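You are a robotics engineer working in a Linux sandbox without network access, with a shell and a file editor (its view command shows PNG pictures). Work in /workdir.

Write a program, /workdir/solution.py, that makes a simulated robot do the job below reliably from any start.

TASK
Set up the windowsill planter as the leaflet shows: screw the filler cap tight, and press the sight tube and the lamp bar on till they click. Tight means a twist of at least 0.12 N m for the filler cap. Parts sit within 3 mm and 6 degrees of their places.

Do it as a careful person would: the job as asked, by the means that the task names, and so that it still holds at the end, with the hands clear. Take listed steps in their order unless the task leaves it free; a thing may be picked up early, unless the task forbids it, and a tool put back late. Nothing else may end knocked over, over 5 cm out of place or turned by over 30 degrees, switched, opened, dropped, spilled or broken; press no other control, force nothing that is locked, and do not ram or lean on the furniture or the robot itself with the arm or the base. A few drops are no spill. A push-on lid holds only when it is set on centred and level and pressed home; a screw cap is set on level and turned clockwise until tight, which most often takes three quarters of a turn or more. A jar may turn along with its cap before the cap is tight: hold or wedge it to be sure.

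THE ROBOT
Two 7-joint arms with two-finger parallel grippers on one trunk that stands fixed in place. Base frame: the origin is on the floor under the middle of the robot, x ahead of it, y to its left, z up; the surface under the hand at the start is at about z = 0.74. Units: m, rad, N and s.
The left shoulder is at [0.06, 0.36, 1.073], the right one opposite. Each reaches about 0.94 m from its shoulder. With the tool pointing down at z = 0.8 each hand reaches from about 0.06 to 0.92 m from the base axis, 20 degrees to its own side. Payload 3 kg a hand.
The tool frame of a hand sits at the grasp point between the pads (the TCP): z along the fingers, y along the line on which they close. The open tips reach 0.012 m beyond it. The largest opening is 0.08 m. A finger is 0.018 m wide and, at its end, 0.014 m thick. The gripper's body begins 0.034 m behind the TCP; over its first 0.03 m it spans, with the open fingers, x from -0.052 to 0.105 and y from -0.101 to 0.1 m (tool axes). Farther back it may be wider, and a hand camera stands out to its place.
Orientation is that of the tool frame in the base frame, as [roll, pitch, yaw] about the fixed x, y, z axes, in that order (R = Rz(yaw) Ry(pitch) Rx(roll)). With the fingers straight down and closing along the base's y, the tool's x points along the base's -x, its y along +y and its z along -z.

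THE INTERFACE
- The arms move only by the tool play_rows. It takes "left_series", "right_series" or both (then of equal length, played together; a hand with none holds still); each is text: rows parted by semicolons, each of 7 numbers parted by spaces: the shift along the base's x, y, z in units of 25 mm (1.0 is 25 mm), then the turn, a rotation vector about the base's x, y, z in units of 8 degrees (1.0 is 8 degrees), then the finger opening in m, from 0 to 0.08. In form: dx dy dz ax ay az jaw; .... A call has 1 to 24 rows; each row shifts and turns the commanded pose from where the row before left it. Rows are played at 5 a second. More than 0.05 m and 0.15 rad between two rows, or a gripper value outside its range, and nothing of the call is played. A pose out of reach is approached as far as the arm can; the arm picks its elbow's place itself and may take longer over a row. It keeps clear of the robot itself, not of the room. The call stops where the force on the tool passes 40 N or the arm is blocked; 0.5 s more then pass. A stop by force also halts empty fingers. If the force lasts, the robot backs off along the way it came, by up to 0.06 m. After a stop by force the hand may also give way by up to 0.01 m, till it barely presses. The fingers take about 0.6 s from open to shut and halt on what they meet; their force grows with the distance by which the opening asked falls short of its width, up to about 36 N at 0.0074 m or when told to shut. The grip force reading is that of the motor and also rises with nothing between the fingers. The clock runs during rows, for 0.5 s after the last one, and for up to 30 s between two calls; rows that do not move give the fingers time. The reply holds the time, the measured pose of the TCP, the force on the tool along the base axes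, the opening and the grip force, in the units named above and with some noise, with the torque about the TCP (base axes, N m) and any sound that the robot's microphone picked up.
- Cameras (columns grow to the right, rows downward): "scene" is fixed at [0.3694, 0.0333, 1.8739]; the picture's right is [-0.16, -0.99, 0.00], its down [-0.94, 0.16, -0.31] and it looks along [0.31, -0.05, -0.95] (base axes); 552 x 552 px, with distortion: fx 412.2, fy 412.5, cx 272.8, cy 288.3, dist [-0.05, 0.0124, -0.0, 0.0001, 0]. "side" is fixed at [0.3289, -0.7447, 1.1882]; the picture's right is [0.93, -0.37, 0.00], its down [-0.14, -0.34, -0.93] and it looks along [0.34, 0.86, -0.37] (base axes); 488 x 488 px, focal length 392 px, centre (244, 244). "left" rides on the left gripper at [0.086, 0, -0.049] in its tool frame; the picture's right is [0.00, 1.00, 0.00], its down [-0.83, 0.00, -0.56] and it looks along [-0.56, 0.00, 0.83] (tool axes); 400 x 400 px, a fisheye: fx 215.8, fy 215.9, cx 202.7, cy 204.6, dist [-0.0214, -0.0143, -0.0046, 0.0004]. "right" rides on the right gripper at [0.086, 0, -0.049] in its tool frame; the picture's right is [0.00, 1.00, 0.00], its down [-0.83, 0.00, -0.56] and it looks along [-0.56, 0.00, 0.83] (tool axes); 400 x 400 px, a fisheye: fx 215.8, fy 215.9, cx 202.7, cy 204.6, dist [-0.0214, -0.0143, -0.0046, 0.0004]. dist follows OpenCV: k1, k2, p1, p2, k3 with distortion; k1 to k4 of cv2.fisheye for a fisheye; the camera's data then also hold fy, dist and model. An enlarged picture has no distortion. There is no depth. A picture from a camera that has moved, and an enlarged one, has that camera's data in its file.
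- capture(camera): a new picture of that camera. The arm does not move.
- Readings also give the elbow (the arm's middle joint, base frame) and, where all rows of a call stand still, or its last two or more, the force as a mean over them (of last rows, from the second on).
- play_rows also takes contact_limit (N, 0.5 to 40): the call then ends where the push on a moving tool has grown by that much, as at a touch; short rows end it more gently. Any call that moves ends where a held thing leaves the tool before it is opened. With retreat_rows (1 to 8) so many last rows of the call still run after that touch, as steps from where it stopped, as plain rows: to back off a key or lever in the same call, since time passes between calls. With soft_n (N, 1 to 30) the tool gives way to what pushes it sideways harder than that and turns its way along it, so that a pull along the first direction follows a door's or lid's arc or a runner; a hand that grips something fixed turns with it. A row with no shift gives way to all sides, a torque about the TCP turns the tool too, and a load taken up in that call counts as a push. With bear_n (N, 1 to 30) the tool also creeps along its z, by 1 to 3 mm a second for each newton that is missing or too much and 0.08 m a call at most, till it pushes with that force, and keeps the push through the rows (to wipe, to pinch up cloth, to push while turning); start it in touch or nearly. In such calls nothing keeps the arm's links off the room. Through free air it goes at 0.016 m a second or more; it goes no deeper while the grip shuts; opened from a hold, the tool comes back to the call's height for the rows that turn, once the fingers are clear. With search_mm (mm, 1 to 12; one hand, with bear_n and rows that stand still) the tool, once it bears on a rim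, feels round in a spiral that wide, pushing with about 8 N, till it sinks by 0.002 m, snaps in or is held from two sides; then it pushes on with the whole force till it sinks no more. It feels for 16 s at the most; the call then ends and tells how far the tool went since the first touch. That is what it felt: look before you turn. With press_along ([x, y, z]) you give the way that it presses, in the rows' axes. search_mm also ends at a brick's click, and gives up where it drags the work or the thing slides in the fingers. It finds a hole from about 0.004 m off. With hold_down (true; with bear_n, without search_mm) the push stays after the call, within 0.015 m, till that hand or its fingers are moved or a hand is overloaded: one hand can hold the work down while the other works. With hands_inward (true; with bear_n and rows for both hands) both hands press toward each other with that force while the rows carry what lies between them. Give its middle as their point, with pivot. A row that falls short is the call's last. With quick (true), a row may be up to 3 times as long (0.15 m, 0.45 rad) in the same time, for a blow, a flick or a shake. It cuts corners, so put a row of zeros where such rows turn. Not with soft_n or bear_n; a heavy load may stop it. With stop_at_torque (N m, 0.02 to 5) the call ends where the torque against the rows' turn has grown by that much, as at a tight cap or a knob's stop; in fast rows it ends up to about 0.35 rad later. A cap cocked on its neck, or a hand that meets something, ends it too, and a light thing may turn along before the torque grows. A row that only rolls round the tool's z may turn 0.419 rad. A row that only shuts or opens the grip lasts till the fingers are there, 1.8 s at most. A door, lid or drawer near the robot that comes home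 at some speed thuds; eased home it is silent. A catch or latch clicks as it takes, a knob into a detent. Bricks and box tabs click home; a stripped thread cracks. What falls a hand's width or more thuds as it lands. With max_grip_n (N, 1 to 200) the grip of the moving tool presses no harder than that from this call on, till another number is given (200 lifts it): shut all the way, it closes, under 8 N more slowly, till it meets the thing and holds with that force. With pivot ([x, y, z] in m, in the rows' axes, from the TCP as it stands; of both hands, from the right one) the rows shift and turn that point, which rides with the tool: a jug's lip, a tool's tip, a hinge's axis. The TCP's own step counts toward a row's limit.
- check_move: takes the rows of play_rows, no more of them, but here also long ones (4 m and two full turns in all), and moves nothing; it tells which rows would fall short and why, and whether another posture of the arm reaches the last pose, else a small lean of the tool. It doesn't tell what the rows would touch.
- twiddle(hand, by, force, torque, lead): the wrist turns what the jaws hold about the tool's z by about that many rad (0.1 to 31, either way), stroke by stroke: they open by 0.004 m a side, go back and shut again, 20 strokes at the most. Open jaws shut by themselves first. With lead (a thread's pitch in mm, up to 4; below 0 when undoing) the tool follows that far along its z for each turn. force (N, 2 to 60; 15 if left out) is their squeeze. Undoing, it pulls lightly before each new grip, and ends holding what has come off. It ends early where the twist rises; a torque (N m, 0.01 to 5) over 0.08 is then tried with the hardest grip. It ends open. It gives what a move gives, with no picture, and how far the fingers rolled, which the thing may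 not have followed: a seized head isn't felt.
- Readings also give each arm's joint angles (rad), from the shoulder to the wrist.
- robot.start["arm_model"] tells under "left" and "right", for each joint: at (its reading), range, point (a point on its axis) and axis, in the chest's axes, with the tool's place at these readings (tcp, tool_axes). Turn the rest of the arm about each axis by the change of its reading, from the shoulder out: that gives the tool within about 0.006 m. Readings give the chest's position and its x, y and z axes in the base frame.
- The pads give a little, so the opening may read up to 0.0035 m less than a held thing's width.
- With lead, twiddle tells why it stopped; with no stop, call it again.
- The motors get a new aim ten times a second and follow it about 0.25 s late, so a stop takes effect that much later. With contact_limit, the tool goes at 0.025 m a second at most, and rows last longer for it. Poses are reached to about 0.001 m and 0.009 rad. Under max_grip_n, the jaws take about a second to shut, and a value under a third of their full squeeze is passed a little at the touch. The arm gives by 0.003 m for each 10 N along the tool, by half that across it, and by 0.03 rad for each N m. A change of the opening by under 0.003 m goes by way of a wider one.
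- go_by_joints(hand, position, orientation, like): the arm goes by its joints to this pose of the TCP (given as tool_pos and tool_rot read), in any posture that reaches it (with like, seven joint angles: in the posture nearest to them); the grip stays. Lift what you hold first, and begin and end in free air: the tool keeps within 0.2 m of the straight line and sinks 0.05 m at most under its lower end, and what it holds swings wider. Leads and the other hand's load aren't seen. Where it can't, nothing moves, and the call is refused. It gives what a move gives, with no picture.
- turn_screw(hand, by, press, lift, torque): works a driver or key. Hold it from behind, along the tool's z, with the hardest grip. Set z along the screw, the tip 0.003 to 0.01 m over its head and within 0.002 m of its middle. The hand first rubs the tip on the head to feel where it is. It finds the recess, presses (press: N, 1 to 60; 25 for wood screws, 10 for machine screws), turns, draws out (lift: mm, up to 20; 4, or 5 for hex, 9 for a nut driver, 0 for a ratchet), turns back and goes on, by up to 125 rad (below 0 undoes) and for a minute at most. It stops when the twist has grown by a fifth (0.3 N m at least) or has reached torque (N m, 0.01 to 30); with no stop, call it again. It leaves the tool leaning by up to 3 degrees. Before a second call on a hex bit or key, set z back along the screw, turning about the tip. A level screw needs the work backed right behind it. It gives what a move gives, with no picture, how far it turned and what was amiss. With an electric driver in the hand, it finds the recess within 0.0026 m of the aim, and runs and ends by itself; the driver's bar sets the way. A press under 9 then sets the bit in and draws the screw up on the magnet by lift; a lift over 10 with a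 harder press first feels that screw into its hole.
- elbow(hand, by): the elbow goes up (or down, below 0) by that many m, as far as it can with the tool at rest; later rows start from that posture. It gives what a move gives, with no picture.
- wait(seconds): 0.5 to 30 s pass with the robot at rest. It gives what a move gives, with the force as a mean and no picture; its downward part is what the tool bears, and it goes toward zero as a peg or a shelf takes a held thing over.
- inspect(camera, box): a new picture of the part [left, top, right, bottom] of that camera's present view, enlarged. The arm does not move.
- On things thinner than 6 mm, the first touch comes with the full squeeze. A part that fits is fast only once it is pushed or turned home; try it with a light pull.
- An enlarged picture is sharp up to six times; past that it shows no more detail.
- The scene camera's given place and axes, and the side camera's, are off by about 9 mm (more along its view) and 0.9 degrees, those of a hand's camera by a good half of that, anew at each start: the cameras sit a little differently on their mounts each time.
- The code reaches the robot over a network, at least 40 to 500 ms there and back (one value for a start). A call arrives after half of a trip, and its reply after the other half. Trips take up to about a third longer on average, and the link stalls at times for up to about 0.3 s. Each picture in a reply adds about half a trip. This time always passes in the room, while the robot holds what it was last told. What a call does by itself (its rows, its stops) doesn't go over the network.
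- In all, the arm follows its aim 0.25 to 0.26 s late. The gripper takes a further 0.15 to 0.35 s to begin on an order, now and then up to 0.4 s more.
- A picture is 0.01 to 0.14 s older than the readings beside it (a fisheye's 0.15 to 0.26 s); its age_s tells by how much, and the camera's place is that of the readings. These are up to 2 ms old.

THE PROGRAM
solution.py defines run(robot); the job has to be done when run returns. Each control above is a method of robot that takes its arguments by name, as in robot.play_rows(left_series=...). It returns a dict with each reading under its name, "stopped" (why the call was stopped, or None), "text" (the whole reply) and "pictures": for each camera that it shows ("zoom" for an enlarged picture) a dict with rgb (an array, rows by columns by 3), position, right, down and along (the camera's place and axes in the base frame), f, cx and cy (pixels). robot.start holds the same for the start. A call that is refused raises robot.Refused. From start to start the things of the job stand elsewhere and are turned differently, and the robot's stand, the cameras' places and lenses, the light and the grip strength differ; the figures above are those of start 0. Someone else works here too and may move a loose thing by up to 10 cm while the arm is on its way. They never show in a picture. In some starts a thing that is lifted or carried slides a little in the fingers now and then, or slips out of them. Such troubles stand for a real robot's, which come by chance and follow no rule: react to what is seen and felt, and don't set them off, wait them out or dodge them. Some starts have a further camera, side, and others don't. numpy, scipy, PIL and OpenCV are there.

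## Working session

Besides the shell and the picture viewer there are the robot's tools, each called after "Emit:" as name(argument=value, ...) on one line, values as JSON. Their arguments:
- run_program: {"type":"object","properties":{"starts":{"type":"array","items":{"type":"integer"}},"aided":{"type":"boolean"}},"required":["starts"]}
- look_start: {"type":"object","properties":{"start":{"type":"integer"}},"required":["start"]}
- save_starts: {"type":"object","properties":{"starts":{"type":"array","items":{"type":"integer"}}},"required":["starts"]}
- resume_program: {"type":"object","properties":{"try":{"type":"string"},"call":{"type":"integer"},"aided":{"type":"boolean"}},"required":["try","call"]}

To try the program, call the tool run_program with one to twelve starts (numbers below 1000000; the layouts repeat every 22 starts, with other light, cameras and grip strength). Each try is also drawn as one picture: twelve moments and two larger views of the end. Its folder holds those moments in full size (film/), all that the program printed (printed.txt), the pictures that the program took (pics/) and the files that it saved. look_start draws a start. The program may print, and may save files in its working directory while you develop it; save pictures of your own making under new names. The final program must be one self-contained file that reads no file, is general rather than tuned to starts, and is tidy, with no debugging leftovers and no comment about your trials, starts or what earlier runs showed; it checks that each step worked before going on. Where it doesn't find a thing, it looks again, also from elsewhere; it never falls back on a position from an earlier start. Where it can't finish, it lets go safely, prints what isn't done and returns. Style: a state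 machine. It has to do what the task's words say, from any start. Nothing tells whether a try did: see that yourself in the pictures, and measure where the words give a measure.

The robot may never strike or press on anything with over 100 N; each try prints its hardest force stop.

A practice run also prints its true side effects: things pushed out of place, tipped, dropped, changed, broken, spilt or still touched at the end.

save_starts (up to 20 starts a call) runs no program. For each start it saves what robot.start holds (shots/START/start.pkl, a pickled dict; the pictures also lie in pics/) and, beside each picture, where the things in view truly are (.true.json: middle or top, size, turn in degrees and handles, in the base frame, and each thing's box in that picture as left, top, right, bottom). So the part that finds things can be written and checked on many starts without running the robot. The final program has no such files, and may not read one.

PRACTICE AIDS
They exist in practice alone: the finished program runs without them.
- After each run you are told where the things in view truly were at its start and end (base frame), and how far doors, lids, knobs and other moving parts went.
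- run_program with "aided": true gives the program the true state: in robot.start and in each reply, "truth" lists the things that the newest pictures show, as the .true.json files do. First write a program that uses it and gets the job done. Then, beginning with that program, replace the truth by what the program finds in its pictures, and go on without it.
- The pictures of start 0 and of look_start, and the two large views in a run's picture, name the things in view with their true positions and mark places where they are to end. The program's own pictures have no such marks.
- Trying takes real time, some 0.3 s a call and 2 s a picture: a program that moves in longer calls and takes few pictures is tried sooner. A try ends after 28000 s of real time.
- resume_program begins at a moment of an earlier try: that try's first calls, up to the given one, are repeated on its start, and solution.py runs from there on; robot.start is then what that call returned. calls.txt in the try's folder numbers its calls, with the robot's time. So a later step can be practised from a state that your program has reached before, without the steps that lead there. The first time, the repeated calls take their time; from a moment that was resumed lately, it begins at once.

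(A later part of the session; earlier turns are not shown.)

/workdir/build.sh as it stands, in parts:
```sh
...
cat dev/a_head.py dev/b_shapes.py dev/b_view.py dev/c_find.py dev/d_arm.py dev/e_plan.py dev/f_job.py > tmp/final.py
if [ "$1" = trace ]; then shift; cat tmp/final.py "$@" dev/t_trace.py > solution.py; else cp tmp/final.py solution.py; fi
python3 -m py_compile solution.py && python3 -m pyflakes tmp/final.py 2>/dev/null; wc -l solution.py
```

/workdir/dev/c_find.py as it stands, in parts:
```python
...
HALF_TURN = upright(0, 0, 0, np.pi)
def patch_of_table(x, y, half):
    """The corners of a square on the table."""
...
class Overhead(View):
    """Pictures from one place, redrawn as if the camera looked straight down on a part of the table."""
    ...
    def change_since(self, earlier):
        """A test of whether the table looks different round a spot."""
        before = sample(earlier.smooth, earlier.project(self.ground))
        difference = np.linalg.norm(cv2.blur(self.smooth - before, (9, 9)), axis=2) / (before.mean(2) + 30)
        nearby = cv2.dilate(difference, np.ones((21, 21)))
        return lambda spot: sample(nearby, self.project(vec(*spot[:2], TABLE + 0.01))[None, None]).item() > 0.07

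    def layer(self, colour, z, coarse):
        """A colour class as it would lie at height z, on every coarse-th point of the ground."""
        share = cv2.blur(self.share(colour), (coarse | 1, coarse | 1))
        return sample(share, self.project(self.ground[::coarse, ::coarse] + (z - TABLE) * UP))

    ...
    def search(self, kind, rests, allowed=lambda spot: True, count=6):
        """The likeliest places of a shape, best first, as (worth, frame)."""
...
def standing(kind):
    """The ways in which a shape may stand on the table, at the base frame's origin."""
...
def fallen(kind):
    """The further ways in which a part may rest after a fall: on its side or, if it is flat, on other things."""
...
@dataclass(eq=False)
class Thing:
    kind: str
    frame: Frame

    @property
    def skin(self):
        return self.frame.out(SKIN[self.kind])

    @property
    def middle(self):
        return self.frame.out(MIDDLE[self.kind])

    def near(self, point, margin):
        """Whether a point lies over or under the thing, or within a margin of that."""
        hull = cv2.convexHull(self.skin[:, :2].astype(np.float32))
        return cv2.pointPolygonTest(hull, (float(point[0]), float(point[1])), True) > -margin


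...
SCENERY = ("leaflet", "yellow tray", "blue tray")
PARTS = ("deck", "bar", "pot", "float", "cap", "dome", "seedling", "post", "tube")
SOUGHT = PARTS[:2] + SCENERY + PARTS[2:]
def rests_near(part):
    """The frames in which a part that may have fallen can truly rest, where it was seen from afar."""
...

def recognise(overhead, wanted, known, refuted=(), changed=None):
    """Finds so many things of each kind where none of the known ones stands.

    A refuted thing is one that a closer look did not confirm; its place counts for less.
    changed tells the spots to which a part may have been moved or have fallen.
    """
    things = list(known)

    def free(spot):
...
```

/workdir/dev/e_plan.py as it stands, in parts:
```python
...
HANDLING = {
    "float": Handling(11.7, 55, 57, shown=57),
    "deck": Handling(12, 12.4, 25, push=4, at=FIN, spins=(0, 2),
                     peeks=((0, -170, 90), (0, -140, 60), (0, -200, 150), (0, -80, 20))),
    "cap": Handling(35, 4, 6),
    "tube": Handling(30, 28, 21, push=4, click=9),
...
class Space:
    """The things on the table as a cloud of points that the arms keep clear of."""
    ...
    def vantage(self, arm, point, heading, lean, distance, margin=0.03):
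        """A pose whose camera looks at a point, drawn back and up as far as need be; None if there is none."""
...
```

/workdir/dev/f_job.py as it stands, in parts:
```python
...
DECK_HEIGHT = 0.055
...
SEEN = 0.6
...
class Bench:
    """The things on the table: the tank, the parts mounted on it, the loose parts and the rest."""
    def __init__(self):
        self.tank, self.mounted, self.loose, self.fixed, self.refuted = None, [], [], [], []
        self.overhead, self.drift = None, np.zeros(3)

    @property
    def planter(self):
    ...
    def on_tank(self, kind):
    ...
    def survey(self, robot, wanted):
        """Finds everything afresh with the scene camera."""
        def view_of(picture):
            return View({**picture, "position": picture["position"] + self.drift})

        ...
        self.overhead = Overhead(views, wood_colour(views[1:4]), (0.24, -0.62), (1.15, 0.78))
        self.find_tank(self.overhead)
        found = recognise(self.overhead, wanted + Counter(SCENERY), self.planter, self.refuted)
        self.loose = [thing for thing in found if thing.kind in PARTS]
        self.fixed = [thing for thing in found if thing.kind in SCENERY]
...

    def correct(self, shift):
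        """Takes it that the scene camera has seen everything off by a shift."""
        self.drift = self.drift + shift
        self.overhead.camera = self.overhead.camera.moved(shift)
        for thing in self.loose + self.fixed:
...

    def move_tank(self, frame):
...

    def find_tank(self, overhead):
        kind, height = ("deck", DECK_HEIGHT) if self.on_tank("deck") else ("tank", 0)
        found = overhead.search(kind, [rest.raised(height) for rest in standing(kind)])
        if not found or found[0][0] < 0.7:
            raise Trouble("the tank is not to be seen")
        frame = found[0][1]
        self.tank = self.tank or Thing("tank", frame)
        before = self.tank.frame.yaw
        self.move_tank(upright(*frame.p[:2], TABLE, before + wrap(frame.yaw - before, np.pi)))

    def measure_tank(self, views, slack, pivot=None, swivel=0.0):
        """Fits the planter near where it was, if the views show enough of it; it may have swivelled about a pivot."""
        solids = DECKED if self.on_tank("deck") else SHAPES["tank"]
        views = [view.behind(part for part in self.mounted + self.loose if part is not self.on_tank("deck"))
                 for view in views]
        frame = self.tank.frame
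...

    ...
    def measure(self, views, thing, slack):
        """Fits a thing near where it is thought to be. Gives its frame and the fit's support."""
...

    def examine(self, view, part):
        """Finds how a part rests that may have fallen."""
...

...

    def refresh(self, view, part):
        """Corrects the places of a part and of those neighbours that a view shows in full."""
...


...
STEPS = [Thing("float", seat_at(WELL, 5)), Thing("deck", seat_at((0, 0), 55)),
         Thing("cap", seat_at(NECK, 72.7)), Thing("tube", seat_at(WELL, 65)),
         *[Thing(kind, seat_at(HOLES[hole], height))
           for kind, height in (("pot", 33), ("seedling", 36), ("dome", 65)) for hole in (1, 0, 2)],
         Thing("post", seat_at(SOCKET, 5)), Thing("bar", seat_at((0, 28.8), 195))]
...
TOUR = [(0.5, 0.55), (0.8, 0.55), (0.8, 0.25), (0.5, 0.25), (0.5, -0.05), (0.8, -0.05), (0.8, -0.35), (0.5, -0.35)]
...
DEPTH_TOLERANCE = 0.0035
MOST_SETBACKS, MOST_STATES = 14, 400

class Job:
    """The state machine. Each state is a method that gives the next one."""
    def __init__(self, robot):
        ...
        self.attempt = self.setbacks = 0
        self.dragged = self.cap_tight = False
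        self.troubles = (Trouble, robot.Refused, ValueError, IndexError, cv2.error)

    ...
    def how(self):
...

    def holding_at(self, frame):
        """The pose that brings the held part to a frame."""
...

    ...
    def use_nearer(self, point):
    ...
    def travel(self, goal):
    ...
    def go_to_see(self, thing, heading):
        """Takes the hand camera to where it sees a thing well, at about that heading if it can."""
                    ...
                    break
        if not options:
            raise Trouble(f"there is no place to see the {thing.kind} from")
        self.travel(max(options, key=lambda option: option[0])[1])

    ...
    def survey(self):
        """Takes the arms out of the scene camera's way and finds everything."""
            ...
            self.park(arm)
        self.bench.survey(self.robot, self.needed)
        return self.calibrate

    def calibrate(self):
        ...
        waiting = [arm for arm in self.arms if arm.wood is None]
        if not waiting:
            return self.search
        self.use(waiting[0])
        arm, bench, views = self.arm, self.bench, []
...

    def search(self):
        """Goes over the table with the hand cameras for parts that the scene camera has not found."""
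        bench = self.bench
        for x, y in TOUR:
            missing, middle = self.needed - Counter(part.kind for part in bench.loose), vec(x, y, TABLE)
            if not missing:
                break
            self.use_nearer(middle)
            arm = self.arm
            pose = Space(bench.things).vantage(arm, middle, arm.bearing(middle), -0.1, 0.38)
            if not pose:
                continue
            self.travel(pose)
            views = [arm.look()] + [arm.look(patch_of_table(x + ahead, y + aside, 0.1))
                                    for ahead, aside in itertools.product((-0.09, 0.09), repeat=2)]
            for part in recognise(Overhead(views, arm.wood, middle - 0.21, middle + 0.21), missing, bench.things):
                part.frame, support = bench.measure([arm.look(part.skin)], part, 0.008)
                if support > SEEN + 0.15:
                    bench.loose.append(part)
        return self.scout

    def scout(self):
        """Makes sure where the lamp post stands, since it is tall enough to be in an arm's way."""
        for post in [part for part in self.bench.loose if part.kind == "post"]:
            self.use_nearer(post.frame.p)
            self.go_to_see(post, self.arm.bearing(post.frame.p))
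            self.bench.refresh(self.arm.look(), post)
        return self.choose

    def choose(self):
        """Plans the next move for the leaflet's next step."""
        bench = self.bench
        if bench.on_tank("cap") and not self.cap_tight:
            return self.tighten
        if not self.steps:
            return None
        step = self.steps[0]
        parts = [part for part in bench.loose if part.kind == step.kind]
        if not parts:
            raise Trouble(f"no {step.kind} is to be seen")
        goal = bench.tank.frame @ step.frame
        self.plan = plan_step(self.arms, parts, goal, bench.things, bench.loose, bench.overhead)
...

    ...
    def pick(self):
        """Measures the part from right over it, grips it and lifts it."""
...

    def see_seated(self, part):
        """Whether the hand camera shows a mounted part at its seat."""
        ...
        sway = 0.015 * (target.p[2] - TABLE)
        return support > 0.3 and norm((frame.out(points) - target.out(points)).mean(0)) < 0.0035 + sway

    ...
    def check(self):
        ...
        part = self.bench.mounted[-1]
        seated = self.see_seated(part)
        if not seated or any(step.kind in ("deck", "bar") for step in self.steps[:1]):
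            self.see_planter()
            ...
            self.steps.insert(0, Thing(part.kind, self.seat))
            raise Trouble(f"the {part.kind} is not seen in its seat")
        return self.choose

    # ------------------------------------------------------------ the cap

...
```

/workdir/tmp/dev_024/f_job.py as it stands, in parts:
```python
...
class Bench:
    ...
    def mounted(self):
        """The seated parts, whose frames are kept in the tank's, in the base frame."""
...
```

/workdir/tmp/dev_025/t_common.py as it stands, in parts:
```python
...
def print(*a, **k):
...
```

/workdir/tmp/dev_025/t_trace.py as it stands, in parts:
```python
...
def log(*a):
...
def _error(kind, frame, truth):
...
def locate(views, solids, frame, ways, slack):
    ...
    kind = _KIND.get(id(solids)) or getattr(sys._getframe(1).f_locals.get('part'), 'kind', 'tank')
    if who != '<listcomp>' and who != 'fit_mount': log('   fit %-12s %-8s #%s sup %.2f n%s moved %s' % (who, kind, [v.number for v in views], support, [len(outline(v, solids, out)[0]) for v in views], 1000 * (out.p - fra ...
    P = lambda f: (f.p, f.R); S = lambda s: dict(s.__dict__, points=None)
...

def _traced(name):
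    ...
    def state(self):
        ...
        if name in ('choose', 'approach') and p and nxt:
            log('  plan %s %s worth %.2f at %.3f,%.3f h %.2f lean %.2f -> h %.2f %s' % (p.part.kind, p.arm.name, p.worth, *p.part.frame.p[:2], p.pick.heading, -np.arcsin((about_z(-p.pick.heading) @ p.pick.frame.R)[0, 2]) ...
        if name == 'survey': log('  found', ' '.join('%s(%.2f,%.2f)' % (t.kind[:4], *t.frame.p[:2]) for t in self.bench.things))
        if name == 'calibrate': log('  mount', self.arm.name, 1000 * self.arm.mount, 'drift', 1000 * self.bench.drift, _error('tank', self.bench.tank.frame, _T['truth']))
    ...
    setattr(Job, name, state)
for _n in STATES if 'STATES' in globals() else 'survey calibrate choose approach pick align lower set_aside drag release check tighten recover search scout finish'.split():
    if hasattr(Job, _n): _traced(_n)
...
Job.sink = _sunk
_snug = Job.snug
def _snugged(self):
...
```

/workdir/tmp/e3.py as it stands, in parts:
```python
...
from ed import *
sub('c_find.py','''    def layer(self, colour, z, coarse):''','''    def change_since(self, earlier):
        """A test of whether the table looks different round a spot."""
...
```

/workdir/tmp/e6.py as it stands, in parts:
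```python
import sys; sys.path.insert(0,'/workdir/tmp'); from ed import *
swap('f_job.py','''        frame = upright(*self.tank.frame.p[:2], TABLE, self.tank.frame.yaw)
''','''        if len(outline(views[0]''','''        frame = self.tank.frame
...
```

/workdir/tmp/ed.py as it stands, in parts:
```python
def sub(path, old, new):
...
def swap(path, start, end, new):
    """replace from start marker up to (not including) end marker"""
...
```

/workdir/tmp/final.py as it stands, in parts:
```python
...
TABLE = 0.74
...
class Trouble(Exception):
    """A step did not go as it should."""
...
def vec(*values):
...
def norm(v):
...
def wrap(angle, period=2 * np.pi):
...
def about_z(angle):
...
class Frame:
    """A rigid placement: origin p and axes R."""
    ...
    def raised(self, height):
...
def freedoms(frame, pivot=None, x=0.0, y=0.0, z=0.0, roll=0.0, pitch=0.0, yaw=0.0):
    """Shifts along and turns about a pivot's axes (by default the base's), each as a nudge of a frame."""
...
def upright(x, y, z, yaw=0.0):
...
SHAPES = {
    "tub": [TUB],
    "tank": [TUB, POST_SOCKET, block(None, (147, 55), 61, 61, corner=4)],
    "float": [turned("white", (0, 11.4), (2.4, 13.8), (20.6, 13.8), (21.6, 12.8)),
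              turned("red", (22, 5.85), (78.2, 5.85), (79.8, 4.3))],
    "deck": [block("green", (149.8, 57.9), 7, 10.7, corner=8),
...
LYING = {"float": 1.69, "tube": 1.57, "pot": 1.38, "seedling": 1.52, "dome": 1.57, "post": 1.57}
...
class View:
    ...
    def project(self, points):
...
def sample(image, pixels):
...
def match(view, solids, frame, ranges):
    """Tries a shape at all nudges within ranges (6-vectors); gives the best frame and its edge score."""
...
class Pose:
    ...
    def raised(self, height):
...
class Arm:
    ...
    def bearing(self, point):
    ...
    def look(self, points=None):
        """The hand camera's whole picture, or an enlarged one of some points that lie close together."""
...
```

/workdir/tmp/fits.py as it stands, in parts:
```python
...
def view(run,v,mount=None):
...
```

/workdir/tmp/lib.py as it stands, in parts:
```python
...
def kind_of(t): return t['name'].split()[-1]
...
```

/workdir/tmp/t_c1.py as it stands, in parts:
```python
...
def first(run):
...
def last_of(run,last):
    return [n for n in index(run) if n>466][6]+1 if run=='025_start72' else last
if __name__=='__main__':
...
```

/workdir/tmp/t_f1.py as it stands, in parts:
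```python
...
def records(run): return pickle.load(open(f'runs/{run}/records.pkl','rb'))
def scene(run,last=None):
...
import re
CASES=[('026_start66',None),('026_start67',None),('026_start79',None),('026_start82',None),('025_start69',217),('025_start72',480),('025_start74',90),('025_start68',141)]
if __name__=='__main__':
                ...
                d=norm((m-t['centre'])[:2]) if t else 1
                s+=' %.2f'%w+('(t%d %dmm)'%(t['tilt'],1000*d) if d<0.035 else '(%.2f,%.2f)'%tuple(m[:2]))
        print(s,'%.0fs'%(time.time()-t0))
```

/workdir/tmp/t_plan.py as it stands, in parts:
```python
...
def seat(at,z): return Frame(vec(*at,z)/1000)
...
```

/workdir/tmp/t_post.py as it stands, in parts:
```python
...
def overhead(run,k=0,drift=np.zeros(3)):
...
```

View /workdir/tmp/m1.png

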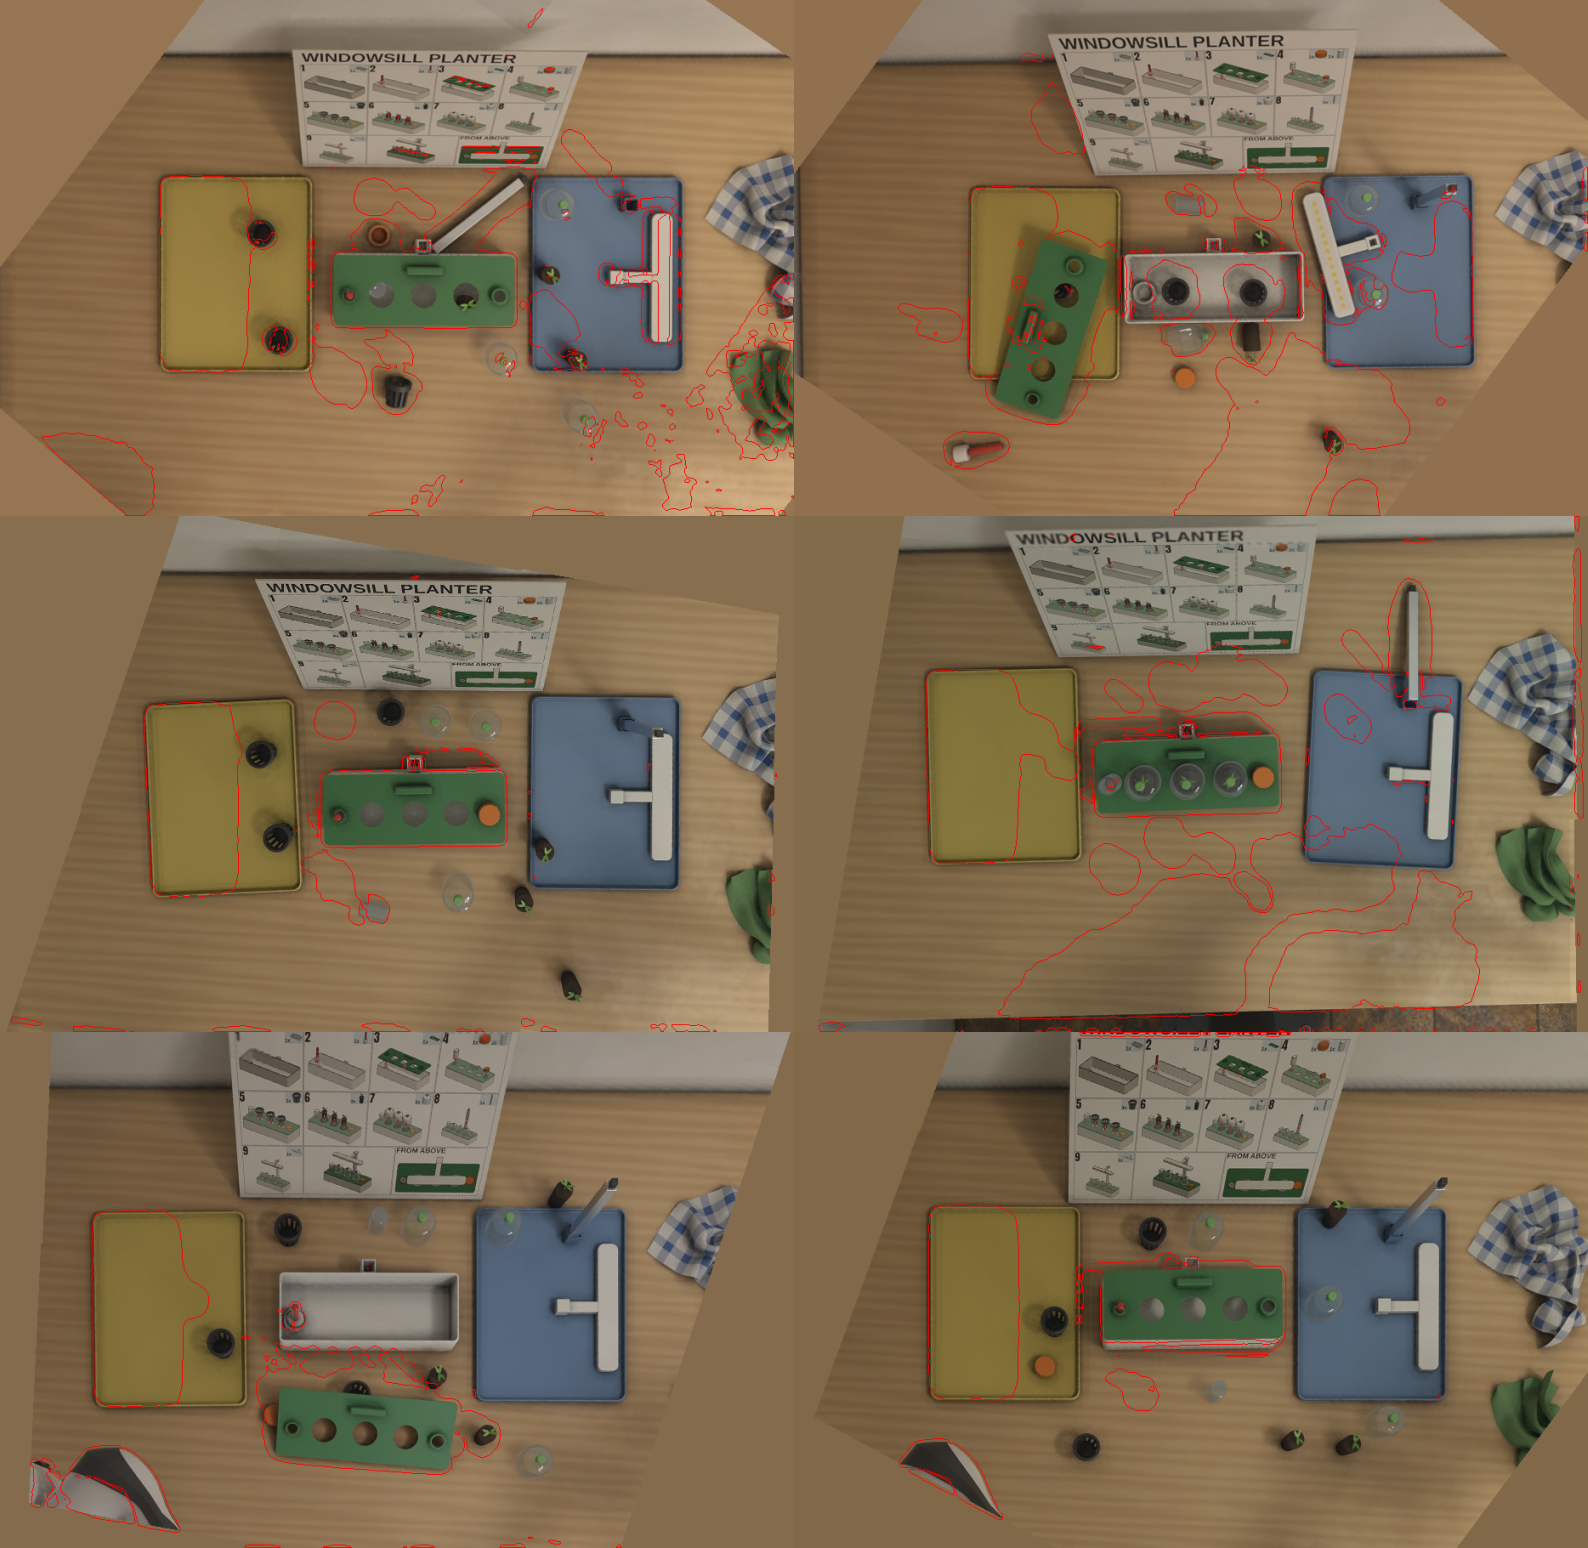

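```bash
cd /workdir; cat > tmp/e4.py <<'EOF'
import sys; sys.path.insert(0,'/workdir/tmp')
from ed import *
swap('c_find.py','''        before = sample(earlier.smooth''','''    def layer(''','''        ratio = np.log((self.smooth + 30) / (sample(earlier.smooth, earlier.project(self.ground)) + 30))
        spotty = np.linalg.norm(cv2.blur(ratio, (9, 9)) - cv2.blur(ratio, (61, 61)), axis=2)
        nearby = cv2.dilate(spotty, np.ones((21, 21)))
        return lambda spot: sample(nearby, self.project(vec(*spot[:2], TABLE + 0.01))[None, None]).item() > 0.06

''')
sub('f_job.py','''        self.overhead, self.drift = None, np.zeros(3)
''','''        self.overhead = self.first_overhead = self.changed = None
        self.drift = np.zeros(3)
''')
sub('f_job.py','''        self.find_tank(self.overhead)
        found = recognise(self.overhead, wanted + Counter(SCENERY), self.planter, self.refuted)
''','''        self.changed = self.first_overhead and self.overhead.change_since(self.first_overhead)
        self.find_tank(self.overhead)
        found = recognise(self.overhead, wanted + Counter(SCENERY), self.planter, self.refuted, self.changed)
''')
sub('f_job.py','''        """Takes it that the scene camera has seen everything off by a shift."""
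        self.drift = self.drift + shift
''','''        """Takes it that the scene camera has seen everything off by a shift, and keeps its picture to compare."""
        self.drift, self.first_overhead = self.drift + shift, self.overhead
''')
swap('f_job.py','''    def find_tank(self, overhead):''','''    def measure_tank(''','''    def find_tank(self, overhead):
        """Finds the planter. Once it is in use, it stays where it was unless it is plainly seen close by."""
        kind, height = ("deck", DECK_HEIGHT) if self.on_tank("deck") else ("tank", 0)
        found = overhead.search(kind, [rest.raised(height) for rest in standing(kind)],
                                lambda spot: not self.mounted or self.tank.near(spot, 0.06))
        if found and found[0][0] > (1.1 if self.mounted else 0.7):
            frame = found[0][1]
            self.tank = self.tank or Thing("tank", frame)
            before = self.tank.frame.yaw
            self.move_tank(upright(*frame.p[:2], TABLE, before + wrap(frame.yaw - before, np.pi)))
        elif not self.mounted:
            raise Trouble("the tank is not to be seen")

''')
EOF
python3 tmp/e4.py; cd tmp; cat > t_c2.py <<'EOF'
from t_c1 import *
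FULL=Counter(s.kind for s in STEPS)
for run,last in [CASES[int(a)] for a in sys.argv[1:]]:
    o,truth=scene(run,last_of(run,last)); e=first(run); t0=time.time(); ch=o.change_since(e)
    if truth: mounted=[m[0] for m in [r for r in records(run) if r['tag']=='state'][0]['mounted']]
    else: mounted={'025_start69':['float','deck','cap'],'025_start72':[s.kind for s in STEPS[:-2]],'025_start74':['float'],'025_start68':['float']}[run]
    b=Bench(); b.find_tank(e); f0=b.tank.frame; f0=f0 if abs(wrap(f0.yaw+np.pi/2))<1.5 else f0@HALF_TURN
    b.tank.frame=f0; b.mounted=[Thing(s.kind,f0@s.frame) for s in STEPS[:len(mounted)]]
    kind,height=("deck", DECK_HEIGHT) if b.on_tank("deck") else ("tank", 0)
    F=o.search(kind,[r.raised(height) for r in standing(kind)],lambda s:b.tank.near(s,.06))
    print('==',run,mounted[-1:], 'tank',[('%.2f'%w,np.round(1000*(f.p-f0.p)[:2])) for w,f in F[:2]],'changed share %.2f'%np.mean([ch(vec(x,y,0)) for x in np.arange(.3,.95,.03) for y in np.arange(-.5,.7,.03)]))
    b.find_tank(o); want=FULL-Counter(mounted)
    found=recognise(o,want+Counter(SCENERY),b.planter,(),ch); s=''
    for p in found:
        if p.kind in SCENERY: continue
        T=[t for t in truth or [] if kind_of(t)==p.kind]; m=p.middle; t=min(T,key=lambda t:norm((m-t['centre'])[:2])) if T else None
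        d=norm((m-t['centre'])[:2]) if t else 1
        s+=' %s[%d%s%s]'%(p.kind[:4],np.degrees(p.frame.tilt),'^'*int(p.frame.tilt<.1 and p.frame.p[2]>.76),'*'*ch(m))+('(t%d %dmm)'%(t['tilt'],1000*d) if d<0.035 else '(%.2f,%.2f)'%tuple(m[:2]))
    print(s,'| missing',dict(want-Counter(p.kind for p in found)),'%.0fs'%(time.time()-t0))
    if truth: print('   truth',' '.join('%s(%.2f,%.2f,%.2f,t%d)'%(kind_of(t)[:4],*t['centre'],t['tilt']) for t in truth if kind_of(t) in want))
EOF
export OMP_NUM_THREADS=1; (timeout 400 python3 t_c2.py 0 1 4 5 > c2a.txt 2>&1 &) ; timeout 400 python3 t_c2.py 2 3 6 7; sleep 8; cat c2a.txt
```

```text
== 026_start79 ['deck'] tank [('1.70', array([ 0., -2.])), ('1.02', array([ 0., 66.]))] changed share 0.46
 bar[0*](t0 6mm) pot[0*](t0 7mm) pot[0*](t0 7mm) pot[79*](t79 4mm) cap[0*](t180 5mm) dome[0*](t0 2mm) dome[0*](t0 5mm) dome[0*](t0 2mm) seed[0*](t0 2mm) seed[0*](t0 4mm) seed[0*](0.60,-0.60) post[89*](t90 2mm) tube[89*](0.81,-0.39) | missing {} 44s
   truth pot(0.47,0.08,0.76,t79) seed(0.53,-0.22,0.78,t0) dome(0.43,-0.23,0.77,t0) pot(0.56,0.28,0.77,t0) seed(0.67,-0.18,0.78,t0) dome(0.53,-0.10,0.77,t0) pot(0.74,0.31,0.77,t0) seed(0.62,-0.04,0.78,t2) dome(0.79,-0.20,0.78,t0) post(0.77,-0.07,0.75,t90) tube(0.65,0.12,0.77,t27) cap(0.73,0.11,0.75,t180) bar(0.66,-0.34,0.75,t0)
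== 026_start82 [] tank [('1.61', array([0., 2.])), ('0.91', array([  0., -64.]))] changed share 0.48
 deck[0*](t11 8mm) bar[0*](t179 2mm) pot[79*](0.56,-0.02) pot[0*](0.38,-0.16) floa[96*](t97 8mm) cap[0](t0 3mm) dome[0](t0 3mm) dome[0*](t0 1mm) dome[89*](0.73,-0.05) post[0*](t0 4mm) tube[89*](t90 2mm) | missing {'pot': 1, 'seedling': 3} 32s
   truth floa(0.36,0.46,0.75,t97) deck(0.57,0.32,0.78,t11) pot(0.64,0.10,0.77,t0) seed(0.55,-0.03,0.76,t87) dome(0.79,-0.22,0.78,t0) pot(0.65,0.30,0.77,t10) seed(0.38,-0.16,0.77,t0) dome(0.56,0.08,0.77,t124) pot(0.64,-0.03,0.77,t0) seed(0.73,-0.04,0.77,t0) dome(0.63,-0.23,0.78,t0) post(0.79,-0.32,0.84,t0) tube(0.79,0.08,0.76,t90) cap(0.49,0.09,0.75,t0) bar(0.71,-0.20,0.75,t179)
== 025_start74 ['float'] tank [('1.65', array([0., 0.])), ('0.60', array([  93., -121.]))] changed share 0.32
 deck[0*](0.45,0.14) bar[0](0.66,-0.25) pot[0](0.59,0.39) pot[0](0.79,0.27) pot[0*](0.85,-0.19) cap[0*](0.47,0.30) dome[0](0.39,-0.16) dome[0](0.80,0.05) dome[0](0.80,-0.10) seed[0*](0.43,-0.07) seed[0*](0.53,0.02) seed[87*](0.30,0.51) post[0](0.79,-0.23) tube[0](0.81,0.12) | missing {} 16s
== 025_start68 ['float'] tank [('0.84', array([-4.,  2.])), ('0.60', array([-112.,  -14.]))] changed share 0.29
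 deck[0^*](0.65,0.09) bar[0](0.66,-0.30) pot[0](0.41,0.27) pot[0](0.63,0.32) pot[0](0.78,0.15) cap[0](0.56,0.34) dome[0](0.79,0.06) dome[0](0.46,-0.25) dome[0](0.66,-0.15) seed[0](0.42,-0.19) seed[0](0.42,-0.09) seed[0](0.82,-0.16) post[0](0.79,-0.27) tube[0](0.51,0.04) | missing {} 10s
```

```bash
cd /workdir/tmp; sleep 20; cat c2a.txt
```

```text
(no output)
```

```bash
cd /workdir/tmp; sleep 30; cat c2a.txt; ps aux | grep t_c2 | head; ls -la c2a.txt
```

```text
== 026_start66 ['deck'] tank [('1.62', array([ 0., -2.])), ('0.98', array([ 4., 68.]))] changed share 0.46
 bar[0*](t0 6mm) pot[0*](t0 2mm) pot[0*](0.82,0.05) pot[0*](0.49,-0.20) cap[0*](t180 3mm) dome[0*](t0 5mm) dome[0](t0 4mm) dome[89*](t90 26mm) seed[0*](t0 1mm) seed[0*](0.26,0.03) post[89*](t100 13mm) tube[0*](t180 1mm) | missing {'seedling': 1} 44s
   truth pot(0.71,0.21,0.79,t0) seed(0.63,0.06,0.77,t0) dome(0.60,0.01,0.77,t90) pot(0.60,0.28,0.76,t0) seed(0.84,0.05,0.76,t87) dome(0.73,-0.11,0.78,t0) pot(0.68,0.14,0.82,t74) seed(0.49,-0.21,0.77,t0) dome(0.94,-0.18,0.77,t0) post(0.94,-0.22,0.76,t100) tube(0.72,0.33,0.77,t180) cap(0.82,0.22,0.75,t180) bar(0.71,-0.25,0.75,t0)
== 026_start67 [] tank [('1.46', array([0., 0.]))] changed share 0.51
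 deck[0*](t0 2mm) bar[0*](t8 2mm) pot[79*](t79 4mm) pot[0*](0.53,-0.02) cap[0^*](t0 10mm) dome[0*](t0 0mm) dome[89*](t90 23mm) dome[89*](0.52,-0.45) seed[0*](t0 1mm) seed[0*](t0 2mm) post[89*](t90 1mm) tube[89*](0.81,-0.27) | missing {'float': 1, 'pot': 1, 'seedling': 1} 53s
   truth floa(0.67,0.27,0.77,t103) deck(0.45,0.12,0.75,t0) pot(0.68,0.16,0.77,t79) seed(0.51,-0.03,0.76,t87) dome(0.56,0.12,0.77,t90) pot(0.66,0.21,0.77,t79) seed(0.64,-0.14,0.78,t0) dome(0.80,-0.01,0.77,t0) pot(0.73,0.30,0.76,t79) seed(0.69,-0.04,0.77,t0) dome(0.63,0.20,0.79,t56) post(0.82,-0.12,0.76,t90) tube(0.65,0.14,0.76,t90) cap(0.64,0.01,0.75,t0) bar(0.68,-0.22,0.77,t8)
== 025_start69 ['cap'] tank [('1.68', array([ 0., -4.])), ('0.98', array([  2., -72.]))] changed share 0.27
 bar[0](0.66,-0.35) pot[0](0.81,0.09) pot[0](0.74,0.31) pot[0](0.59,0.28) dome[0](0.49,-0.03) dome[0](0.79,0.01) dome[0](0.78,-0.07) seed[0](0.48,-0.14) seed[0](0.34,-0.22) seed[0*](0.57,-0.17) post[0](0.79,-0.32) tube[89*](0.46,0.12) | missing {} 12s
== 025_start72 ['dome'] tank [('1.55', array([4., 0.])), ('1.04', array([  8., -62.]))] changed share 0.46
 bar[0](0.70,-0.32) post[89*](0.93,-0.31) | missing {} 26s
agent     7885  0.0  0.0   4320  2684 ?        S    06:41   0:00 grep t_c2
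-rw-r--r-- 1 agent agent 1939 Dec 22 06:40 c2a.txt
```

```bash
cd /workdir; cat > tmp/e5.py <<'EOF'
import sys; sys.path.insert(0,'/workdir/tmp')
from ed import *
sub('c_find.py','''class Thing:
    kind: str
    frame: Frame
''','''class Thing:
    kind: str
    frame: Frame
    doubtful: bool = False      # it has turned up in a new place, and it is not yet known how it rests there
''')
swap('c_find.py','def recognise(',None,'''def recognise(overhead, wanted, known, refuted=(), earlier=(), changed=None):
    """Finds so many things of each kind where none of the known ones stands.

    A place counts for more where such a thing stood earlier, and for less where a closer look refuted one.
    changed tells the spots to which a part may have been moved or have fallen.
    """
    things, missing, leftover = list(known), Counter(wanted), []

    def free(spot):
        solid = (thing for thing in things if thing.kind in PARTS + ("tank", "leaflet"))
        return spot[0] < 1.02 and not any(thing.near(spot, 0.008) for thing in solid)

    def options(kind, rests, allowed):
        many = 25 if kind in ("tube", "post") else 3 * wanted[kind] + 2
        for worth, frame in overhead.search(kind, rests, allowed, many):
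            thing = Thing(kind, frame)
            familiar = any(other.kind == kind and norm(other.frame.p - frame.p) < 0.015
                           and max(other.frame.tilt, frame.tilt) < 0.03 for other in earlier)
            doubts = sum(other.kind == kind and norm(other.middle - thing.middle) < 0.025 for other in refuted)
            thing.doubtful = bool(changed) and kind in PARTS and not familiar
            yield worth + 0.4 * (familiar - doubts), thing, allowed

    def take(candidates, least):
        for worth, thing, allowed in sorted(candidates, key=lambda option: -option[0]):
            if worth > least and missing[thing.kind] and thing not in things and allowed(thing.middle):
                things.append(thing)
                missing[thing.kind] -= 1

    for kind in (kind for kind in SOUGHT if wanted[kind]):
        found = list(options(kind, standing(kind), free if "tray" not in kind else lambda spot: True))
        take(found, 1.3 if changed and kind in PARTS else 0.9)
        leftover += found
    if changed:
        leftover = [(worth + 0.1 * changed(thing.middle) - 0.1, thing, allowed) for worth, thing, allowed in leftover]
        for kind in (kind for kind in PARTS if missing[kind]):
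            found = options(kind, fallen(kind), (lambda spot: changed(spot) and free(spot)) if kind in LYING else changed)
            leftover += [(worth - 0.1, thing, allowed) for worth, thing, allowed in found]
        take(leftover, 0.8)
    return things[len(known):]
''')
sub('f_job.py','''        found = recognise(self.overhead, wanted + Counter(SCENERY), self.planter, self.refuted, self.changed)
''','''        found = recognise(self.overhead, wanted + Counter(SCENERY), self.planter, self.refuted, self.loose, self.changed)
''')
swap('f_job.py','''    def examine(self, view, part):''','''    def refresh(''','''    def refute(self, thing):
        self.refuted.append(thing)
        self.loose = [part for part in self.loose if part is not thing]

    def examine(self, view, part):
        """Finds how a part rests that may have fallen, or that it is not there."""
        screened, pivot, fits = self.screened(view, part), Frame(part.middle), []
        matches = [match(screened, SHAPES[part.kind], rest, freedoms(rest, pivot, x=0.018, y=0.018, yaw=0.12))
                   for rest in rests_near(part)]
        first_seen = part.frame
        for part.frame, _ in sorted(matches, key=lambda entry: -entry[1])[:8]:
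            for _ in range(3):
                part.frame, support = self.measure([view], part, 0.003)
            fits.append((support - 0.03 * (part.frame.tilt > 0.03), part.frame))
        support, part.frame = max(fits, key=lambda fit: fit[0])
        part.doubtful = False
        if support < SEEN + 0.1:
            part.frame = first_seen
            self.refute(part)

    def confirm(self, views, part, slack):
        """Measures a part that has to be there."""
        frame, support = self.measure(views, part, slack)
        if support < SEEN:
            self.refute(part)
            raise Trouble(f"the {part.kind} is not where it was")
        part.frame = frame

''')
sub('f_job.py','''        if not options:
            raise Trouble(f"there is no place to see''','''        if not options:
            self.bench.refute(thing)
            raise Trouble(f"there is no place to see''')
sub('f_job.py','''    def holding_at(self, frame):''','''    @property
    def missing(self):
        return self.needed - Counter(part.kind for part in self.bench.loose)

    def holding_at(self, frame):''')
swap('f_job.py','''    def search(self):''','''    def choose(self):''','''    def search(self):
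        """Goes over the table with the hand cameras for parts that the scene camera has not found."""
        bench = self.bench
        for x, y in TOUR:
            if not self.missing:
                break
            middle = vec(x, y, TABLE)
            self.use_nearer(middle)
            arm = self.arm
            pose = Space(bench.things).vantage(arm, middle, arm.bearing(middle), -0.1, 0.38)
            if not pose:
                continue
            self.travel(pose)
            views = [arm.look()] + [arm.look(patch_of_table(x + ahead, y + aside, 0.1))
                                    for ahead, aside in itertools.product((-0.09, 0.09), repeat=2)]
            overhead = Overhead(views, arm.wood, middle - 0.21, middle + 0.21)
            for part in recognise(overhead, self.missing, bench.things, changed=bench.changed):
                part.frame, support = bench.measure([arm.look(part.skin)], part, 0.008)
                if support > SEEN + 0.15:
                    bench.loose.append(part)
        return self.choose

    def scout(self):
        """Looks closely at the lamp post, which is tall enough to be in an arm's way, and at what may have fallen."""
        bench = self.bench
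        for part in sorted(bench.loose, key=lambda part: part.kind != "post"):
            if part.doubtful or part.kind == "post":
                self.use_nearer(part.frame.p)
                self.go_to_see(part, self.arm.bearing(part.frame.p))
                (bench.examine if part.doubtful else bench.refresh)(self.arm.look(), part)
        return self.search if self.missing and not self.searched else self.choose

    def search_seat(self):
        """Looks whether a part that is nowhere else has dropped into its seat."""
        part = Thing(self.steps[0].kind, self.bench.tank.frame @ self.steps[0].frame)
        self.go_to_see(part, self.arm.bearing(part.frame.p))
        if HANDLING[part.kind].click or not self.see_seated(part, SEEN + 0.2):
            raise Trouble(f"no {part.kind} is to be seen")
        self.bench.mounted.append(part)
        self.steps.pop(0)
        return self.choose

''')
sub('f_job.py','''                    bench.loose.append(part)
        return self.choose
''','''                    bench.loose.append(part)
        self.searched = True
        return self.scout
''')
sub('f_job.py','''        self.bench.survey(self.robot, self.needed)
''','''        self.bench.survey(self.robot, self.needed)
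        self.searched = False
''')
sub('f_job.py','''        if not waiting:
            return self.search
''','''        if not waiting:
            return self.scout
''')
sub('f_job.py','self.dragged = self.cap_tight = False','self.searched = self.dragged = self.cap_tight = False')
sub('f_job.py','''            raise Trouble(f"no {step.kind} is to be seen")
''','''            return self.search_seat
''')
sub('f_job.py','def see_seated(self, part):','def see_seated(self, part, least=0.3):')
sub('f_job.py','return support > 0.3 and norm(','return support > least and norm(')
sub('f_job.py','''        seated = self.see_seated(part)
        if not seated or''','''        seated = self.how.click or self.see_seated(part)
        if not seated or''')
sub('f_job.py','''            raise Trouble(f"the {part.kind} is not seen in its seat")
        return self.choose
''','''            raise Trouble(f"the {part.kind} is not seen in its seat")
        self.setbacks = 0
        return self.survey if self.missing else self.choose
''')
sub('f_job.py','MOST_SETBACKS, MOST_STATES = 14, 400','MOST_SETBACKS, MOST_STATES = 7, 400')
sub('t_trace.py',"recover search scout finish","recover search scout search_seat finish")
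sub('t_trace.py',"""log('  found', ' '.join('%s(%.2f,%.2f)' % (t.kind[:4], *t.frame.p[:2]) for t in self.bench.things))""","""log('  found', ' '.join('%s%s(%.2f,%.2f)' % (t.kind[:4], '?%d' % np.degrees(t.frame.tilt) * t.doubtful, *t.frame.p[:2]) for t in self.bench.things))""")
sub('t_trace.py',"""    if who != '<listcomp>' and who != 'fit_mount': log(""","""    if who not in ('<listcomp>', 'fit_mount', 'examine'): log(""")
sub('t_trace.py',"""_snug = Job.snug""","""_examine = Bench.examine
def _examined(self, view, part):
    _examine(self, view, part); log('   examined', part.kind, '#%d' % view.number, 'kept' if part in self.loose else 'REFUTED', 1000 * part.middle, 'sup %.2f' % self.measure([view], part, 0.002)[1], _error(part.kind, part.frame, view.truth))
Bench.examine = _examined
_snug = Job.snug""")
sub('t_trace.py',"""-np.arcsin((about_z(-p.pick.heading) @ p.pick.frame.R)[0, 2]), p.place.heading,""","""-np.arcsin((about_z(-p.pick.heading) @ p.pick.frame.R)[0, 2]), p.place.heading,""")
sub('../tmp/t_c2.py',"found=recognise(o,want+Counter(SCENERY),b.planter,(),ch)","earlier=[p for p in recognise(e,FULL+Counter(SCENERY),[Thing('tank',f0)]) if p.kind in want]; t0=time.time()\n    found=recognise(o,want+Counter(SCENERY),b.planter,(),earlier,ch)")
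sub('../tmp/t_c2.py',"'*'*ch(m)","'?'*p.doubtful")
EOF
python3 tmp/e5.py; ./build.sh; cd tmp; export OMP_NUM_THREADS=1; (timeout 400 python3 t_c2.py 0 1 4 5 > c2a.txt 2>&1 &) ; timeout 400 python3 t_c2.py 2 3 6 7; sleep 55; cat c2a.txt
```

```text
1871 solution.py
== 026_start79 ['deck'] tank [('1.70', array([ 0., -2.])), ('1.02', array([ 0., 66.]))] changed share 0.46
 bar[0](t0 6mm) pot[0](t0 7mm) pot[0](t0 7mm) cap[0?](t180 5mm) dome[0](t0 2mm) dome[0](t0 5mm) dome[0](t0 2mm) seed[0](t0 2mm) seed[0](t0 4mm) pot[79?](t79 4mm) post[89?](t90 2mm) tube[89?](0.81,-0.39) seed[0?](0.60,-0.60) | missing {} 40s
   truth pot(0.47,0.08,0.76,t79) seed(0.53,-0.22,0.78,t0) dome(0.43,-0.23,0.77,t0) pot(0.56,0.28,0.77,t0) seed(0.67,-0.18,0.78,t0) dome(0.53,-0.10,0.77,t0) pot(0.74,0.31,0.77,t0) seed(0.62,-0.04,0.78,t2) dome(0.79,-0.20,0.78,t0) post(0.77,-0.07,0.75,t90) tube(0.65,0.12,0.77,t27) cap(0.73,0.11,0.75,t180) bar(0.66,-0.34,0.75,t0)
== 026_start82 [] tank [('1.61', array([0., 2.])), ('0.91', array([  0., -64.]))] changed share 0.48
 deck[0?](t11 8mm) bar[0?](t179 2mm) cap[0](t0 3mm) dome[0](t0 3mm) dome[0?](t0 1mm) seed[0](t0 3mm) post[0](t0 4mm) seed[87?](t87 10mm) tube[89?](t90 2mm) floa[96?](t97 8mm) seed[0?](t0 1mm) | missing {'pot': 3, 'dome': 1} 28s
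   truth floa(0.36,0.46,0.75,t97) deck(0.57,0.32,0.78,t11) pot(0.64,0.10,0.77,t0) seed(0.55,-0.03,0.76,t87) dome(0.79,-0.22,0.78,t0) pot(0.65,0.30,0.77,t10) seed(0.38,-0.16,0.77,t0) dome(0.56,0.08,0.77,t124) pot(0.64,-0.03,0.77,t0) seed(0.73,-0.04,0.77,t0) dome(0.63,-0.23,0.78,t0) post(0.79,-0.32,0.84,t0) tube(0.79,0.08,0.76,t90) cap(0.49,0.09,0.75,t0) bar(0.71,-0.20,0.75,t179)
== 025_start74 ['float'] tank [('1.65', array([0., 0.])), ('0.60', array([  93., -121.]))] changed share 0.32
 deck[0?](0.45,0.14) bar[0](0.66,-0.25) pot[0](0.59,0.39) pot[0](0.79,0.27) cap[0](0.47,0.30) dome[0](0.39,-0.16) dome[0](0.80,0.05) dome[0](0.80,-0.10) seed[0](0.53,0.02) seed[0](0.85,-0.20) seed[0?](0.43,-0.07) post[0](0.79,-0.23) tube[0](0.81,0.12) pot[79?](0.38,0.61) | missing {} 9s
== 025_start68 ['float'] tank [('0.84', array([-4.,  2.])), ('0.60', array([-112.,  -14.]))] changed share 0.29
 bar[0](0.66,-0.30) pot[0](0.41,0.27) pot[0](0.63,0.32) pot[0](0.78,0.15) cap[0](0.56,0.34) dome[0](0.79,0.06) dome[0](0.46,-0.25) dome[0](0.66,-0.15) seed[0](0.42,-0.19) seed[0](0.42,-0.09) seed[0](0.82,-0.16) post[0](0.79,-0.27) tube[0](0.51,0.04) deck[0^?](0.65,0.09) | missing {} 7s
== 026_start66 ['deck'] tank [('1.62', array([ 0., -2.])), ('0.98', array([ 4., 68.]))] changed share 0.46
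 bar[0](t0 6mm) pot[0](t0 2mm) dome[0](t0 5mm) dome[0](t0 4mm) seed[0](t0 2mm) seed[0?](t0 1mm) tube[0?](t180 1mm) seed[87?](t87 7mm) cap[0?](t180 3mm) post[89?](t100 13mm) dome[89?](t90 26mm) | missing {'pot': 2} 41s
   truth pot(0.71,0.21,0.79,t0) seed(0.63,0.06,0.77,t0) dome(0.60,0.01,0.77,t90) pot(0.60,0.28,0.76,t0) seed(0.84,0.05,0.76,t87) dome(0.73,-0.11,0.78,t0) pot(0.68,0.14,0.82,t74) seed(0.49,-0.21,0.77,t0) dome(0.94,-0.18,0.77,t0) post(0.94,-0.22,0.76,t100) tube(0.72,0.33,0.77,t180) cap(0.82,0.22,0.75,t180) bar(0.71,-0.25,0.75,t0)
== 026_start67 [] tank [('1.46', array([0., 0.]))] changed share 0.51
 deck[0?](t0 2mm) bar[0?](t8 2mm) dome[0](t0 0mm) seed[0](t0 1mm) post[89?](t90 1mm) seed[87?](t87 12mm) cap[0^?](t0 10mm) pot[79?](t79 4mm) tube[89?](0.57,0.13) dome[89?](t90 23mm) seed[0?](t0 2mm) dome[89?](0.52,-0.45) | missing {'float': 1, 'pot': 2} 50s
   truth floa(0.67,0.27,0.77,t103) deck(0.45,0.12,0.75,t0) pot(0.68,0.16,0.77,t79) seed(0.51,-0.03,0.76,t87) dome(0.56,0.12,0.77,t90) pot(0.66,0.21,0.77,t79) seed(0.64,-0.14,0.78,t0) dome(0.80,-0.01,0.77,t0) pot(0.73,0.30,0.76,t79) seed(0.69,-0.04,0.77,t0) dome(0.63,0.20,0.79,t56) post(0.82,-0.12,0.76,t90) tube(0.65,0.14,0.76,t90) cap(0.64,0.01,0.75,t0) bar(0.68,-0.22,0.77,t8)
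== 025_start69 ['cap'] tank [('1.68', array([ 0., -4.])), ('0.98', array([  2., -72.]))] changed share 0.27
 bar[0](0.66,-0.35) pot[0](0.81,0.09) pot[0](0.74,0.31) pot[0](0.59,0.28) dome[0](0.49,-0.03) dome[0](0.79,0.01) dome[0](0.78,-0.07) seed[0](0.48,-0.14) seed[0](0.34,-0.22) seed[0](0.57,-0.17) post[0](0.79,-0.32) tube[89?](0.46,0.12) | missing {} 8s
== 025_start72 ['dome'] tank [('1.55', array([4., 0.])), ('1.04', array([  8., -62.]))] changed share 0.46
 bar[0](0.70,-0.32) post[89?](0.93,-0.31) | missing {} 22s
```

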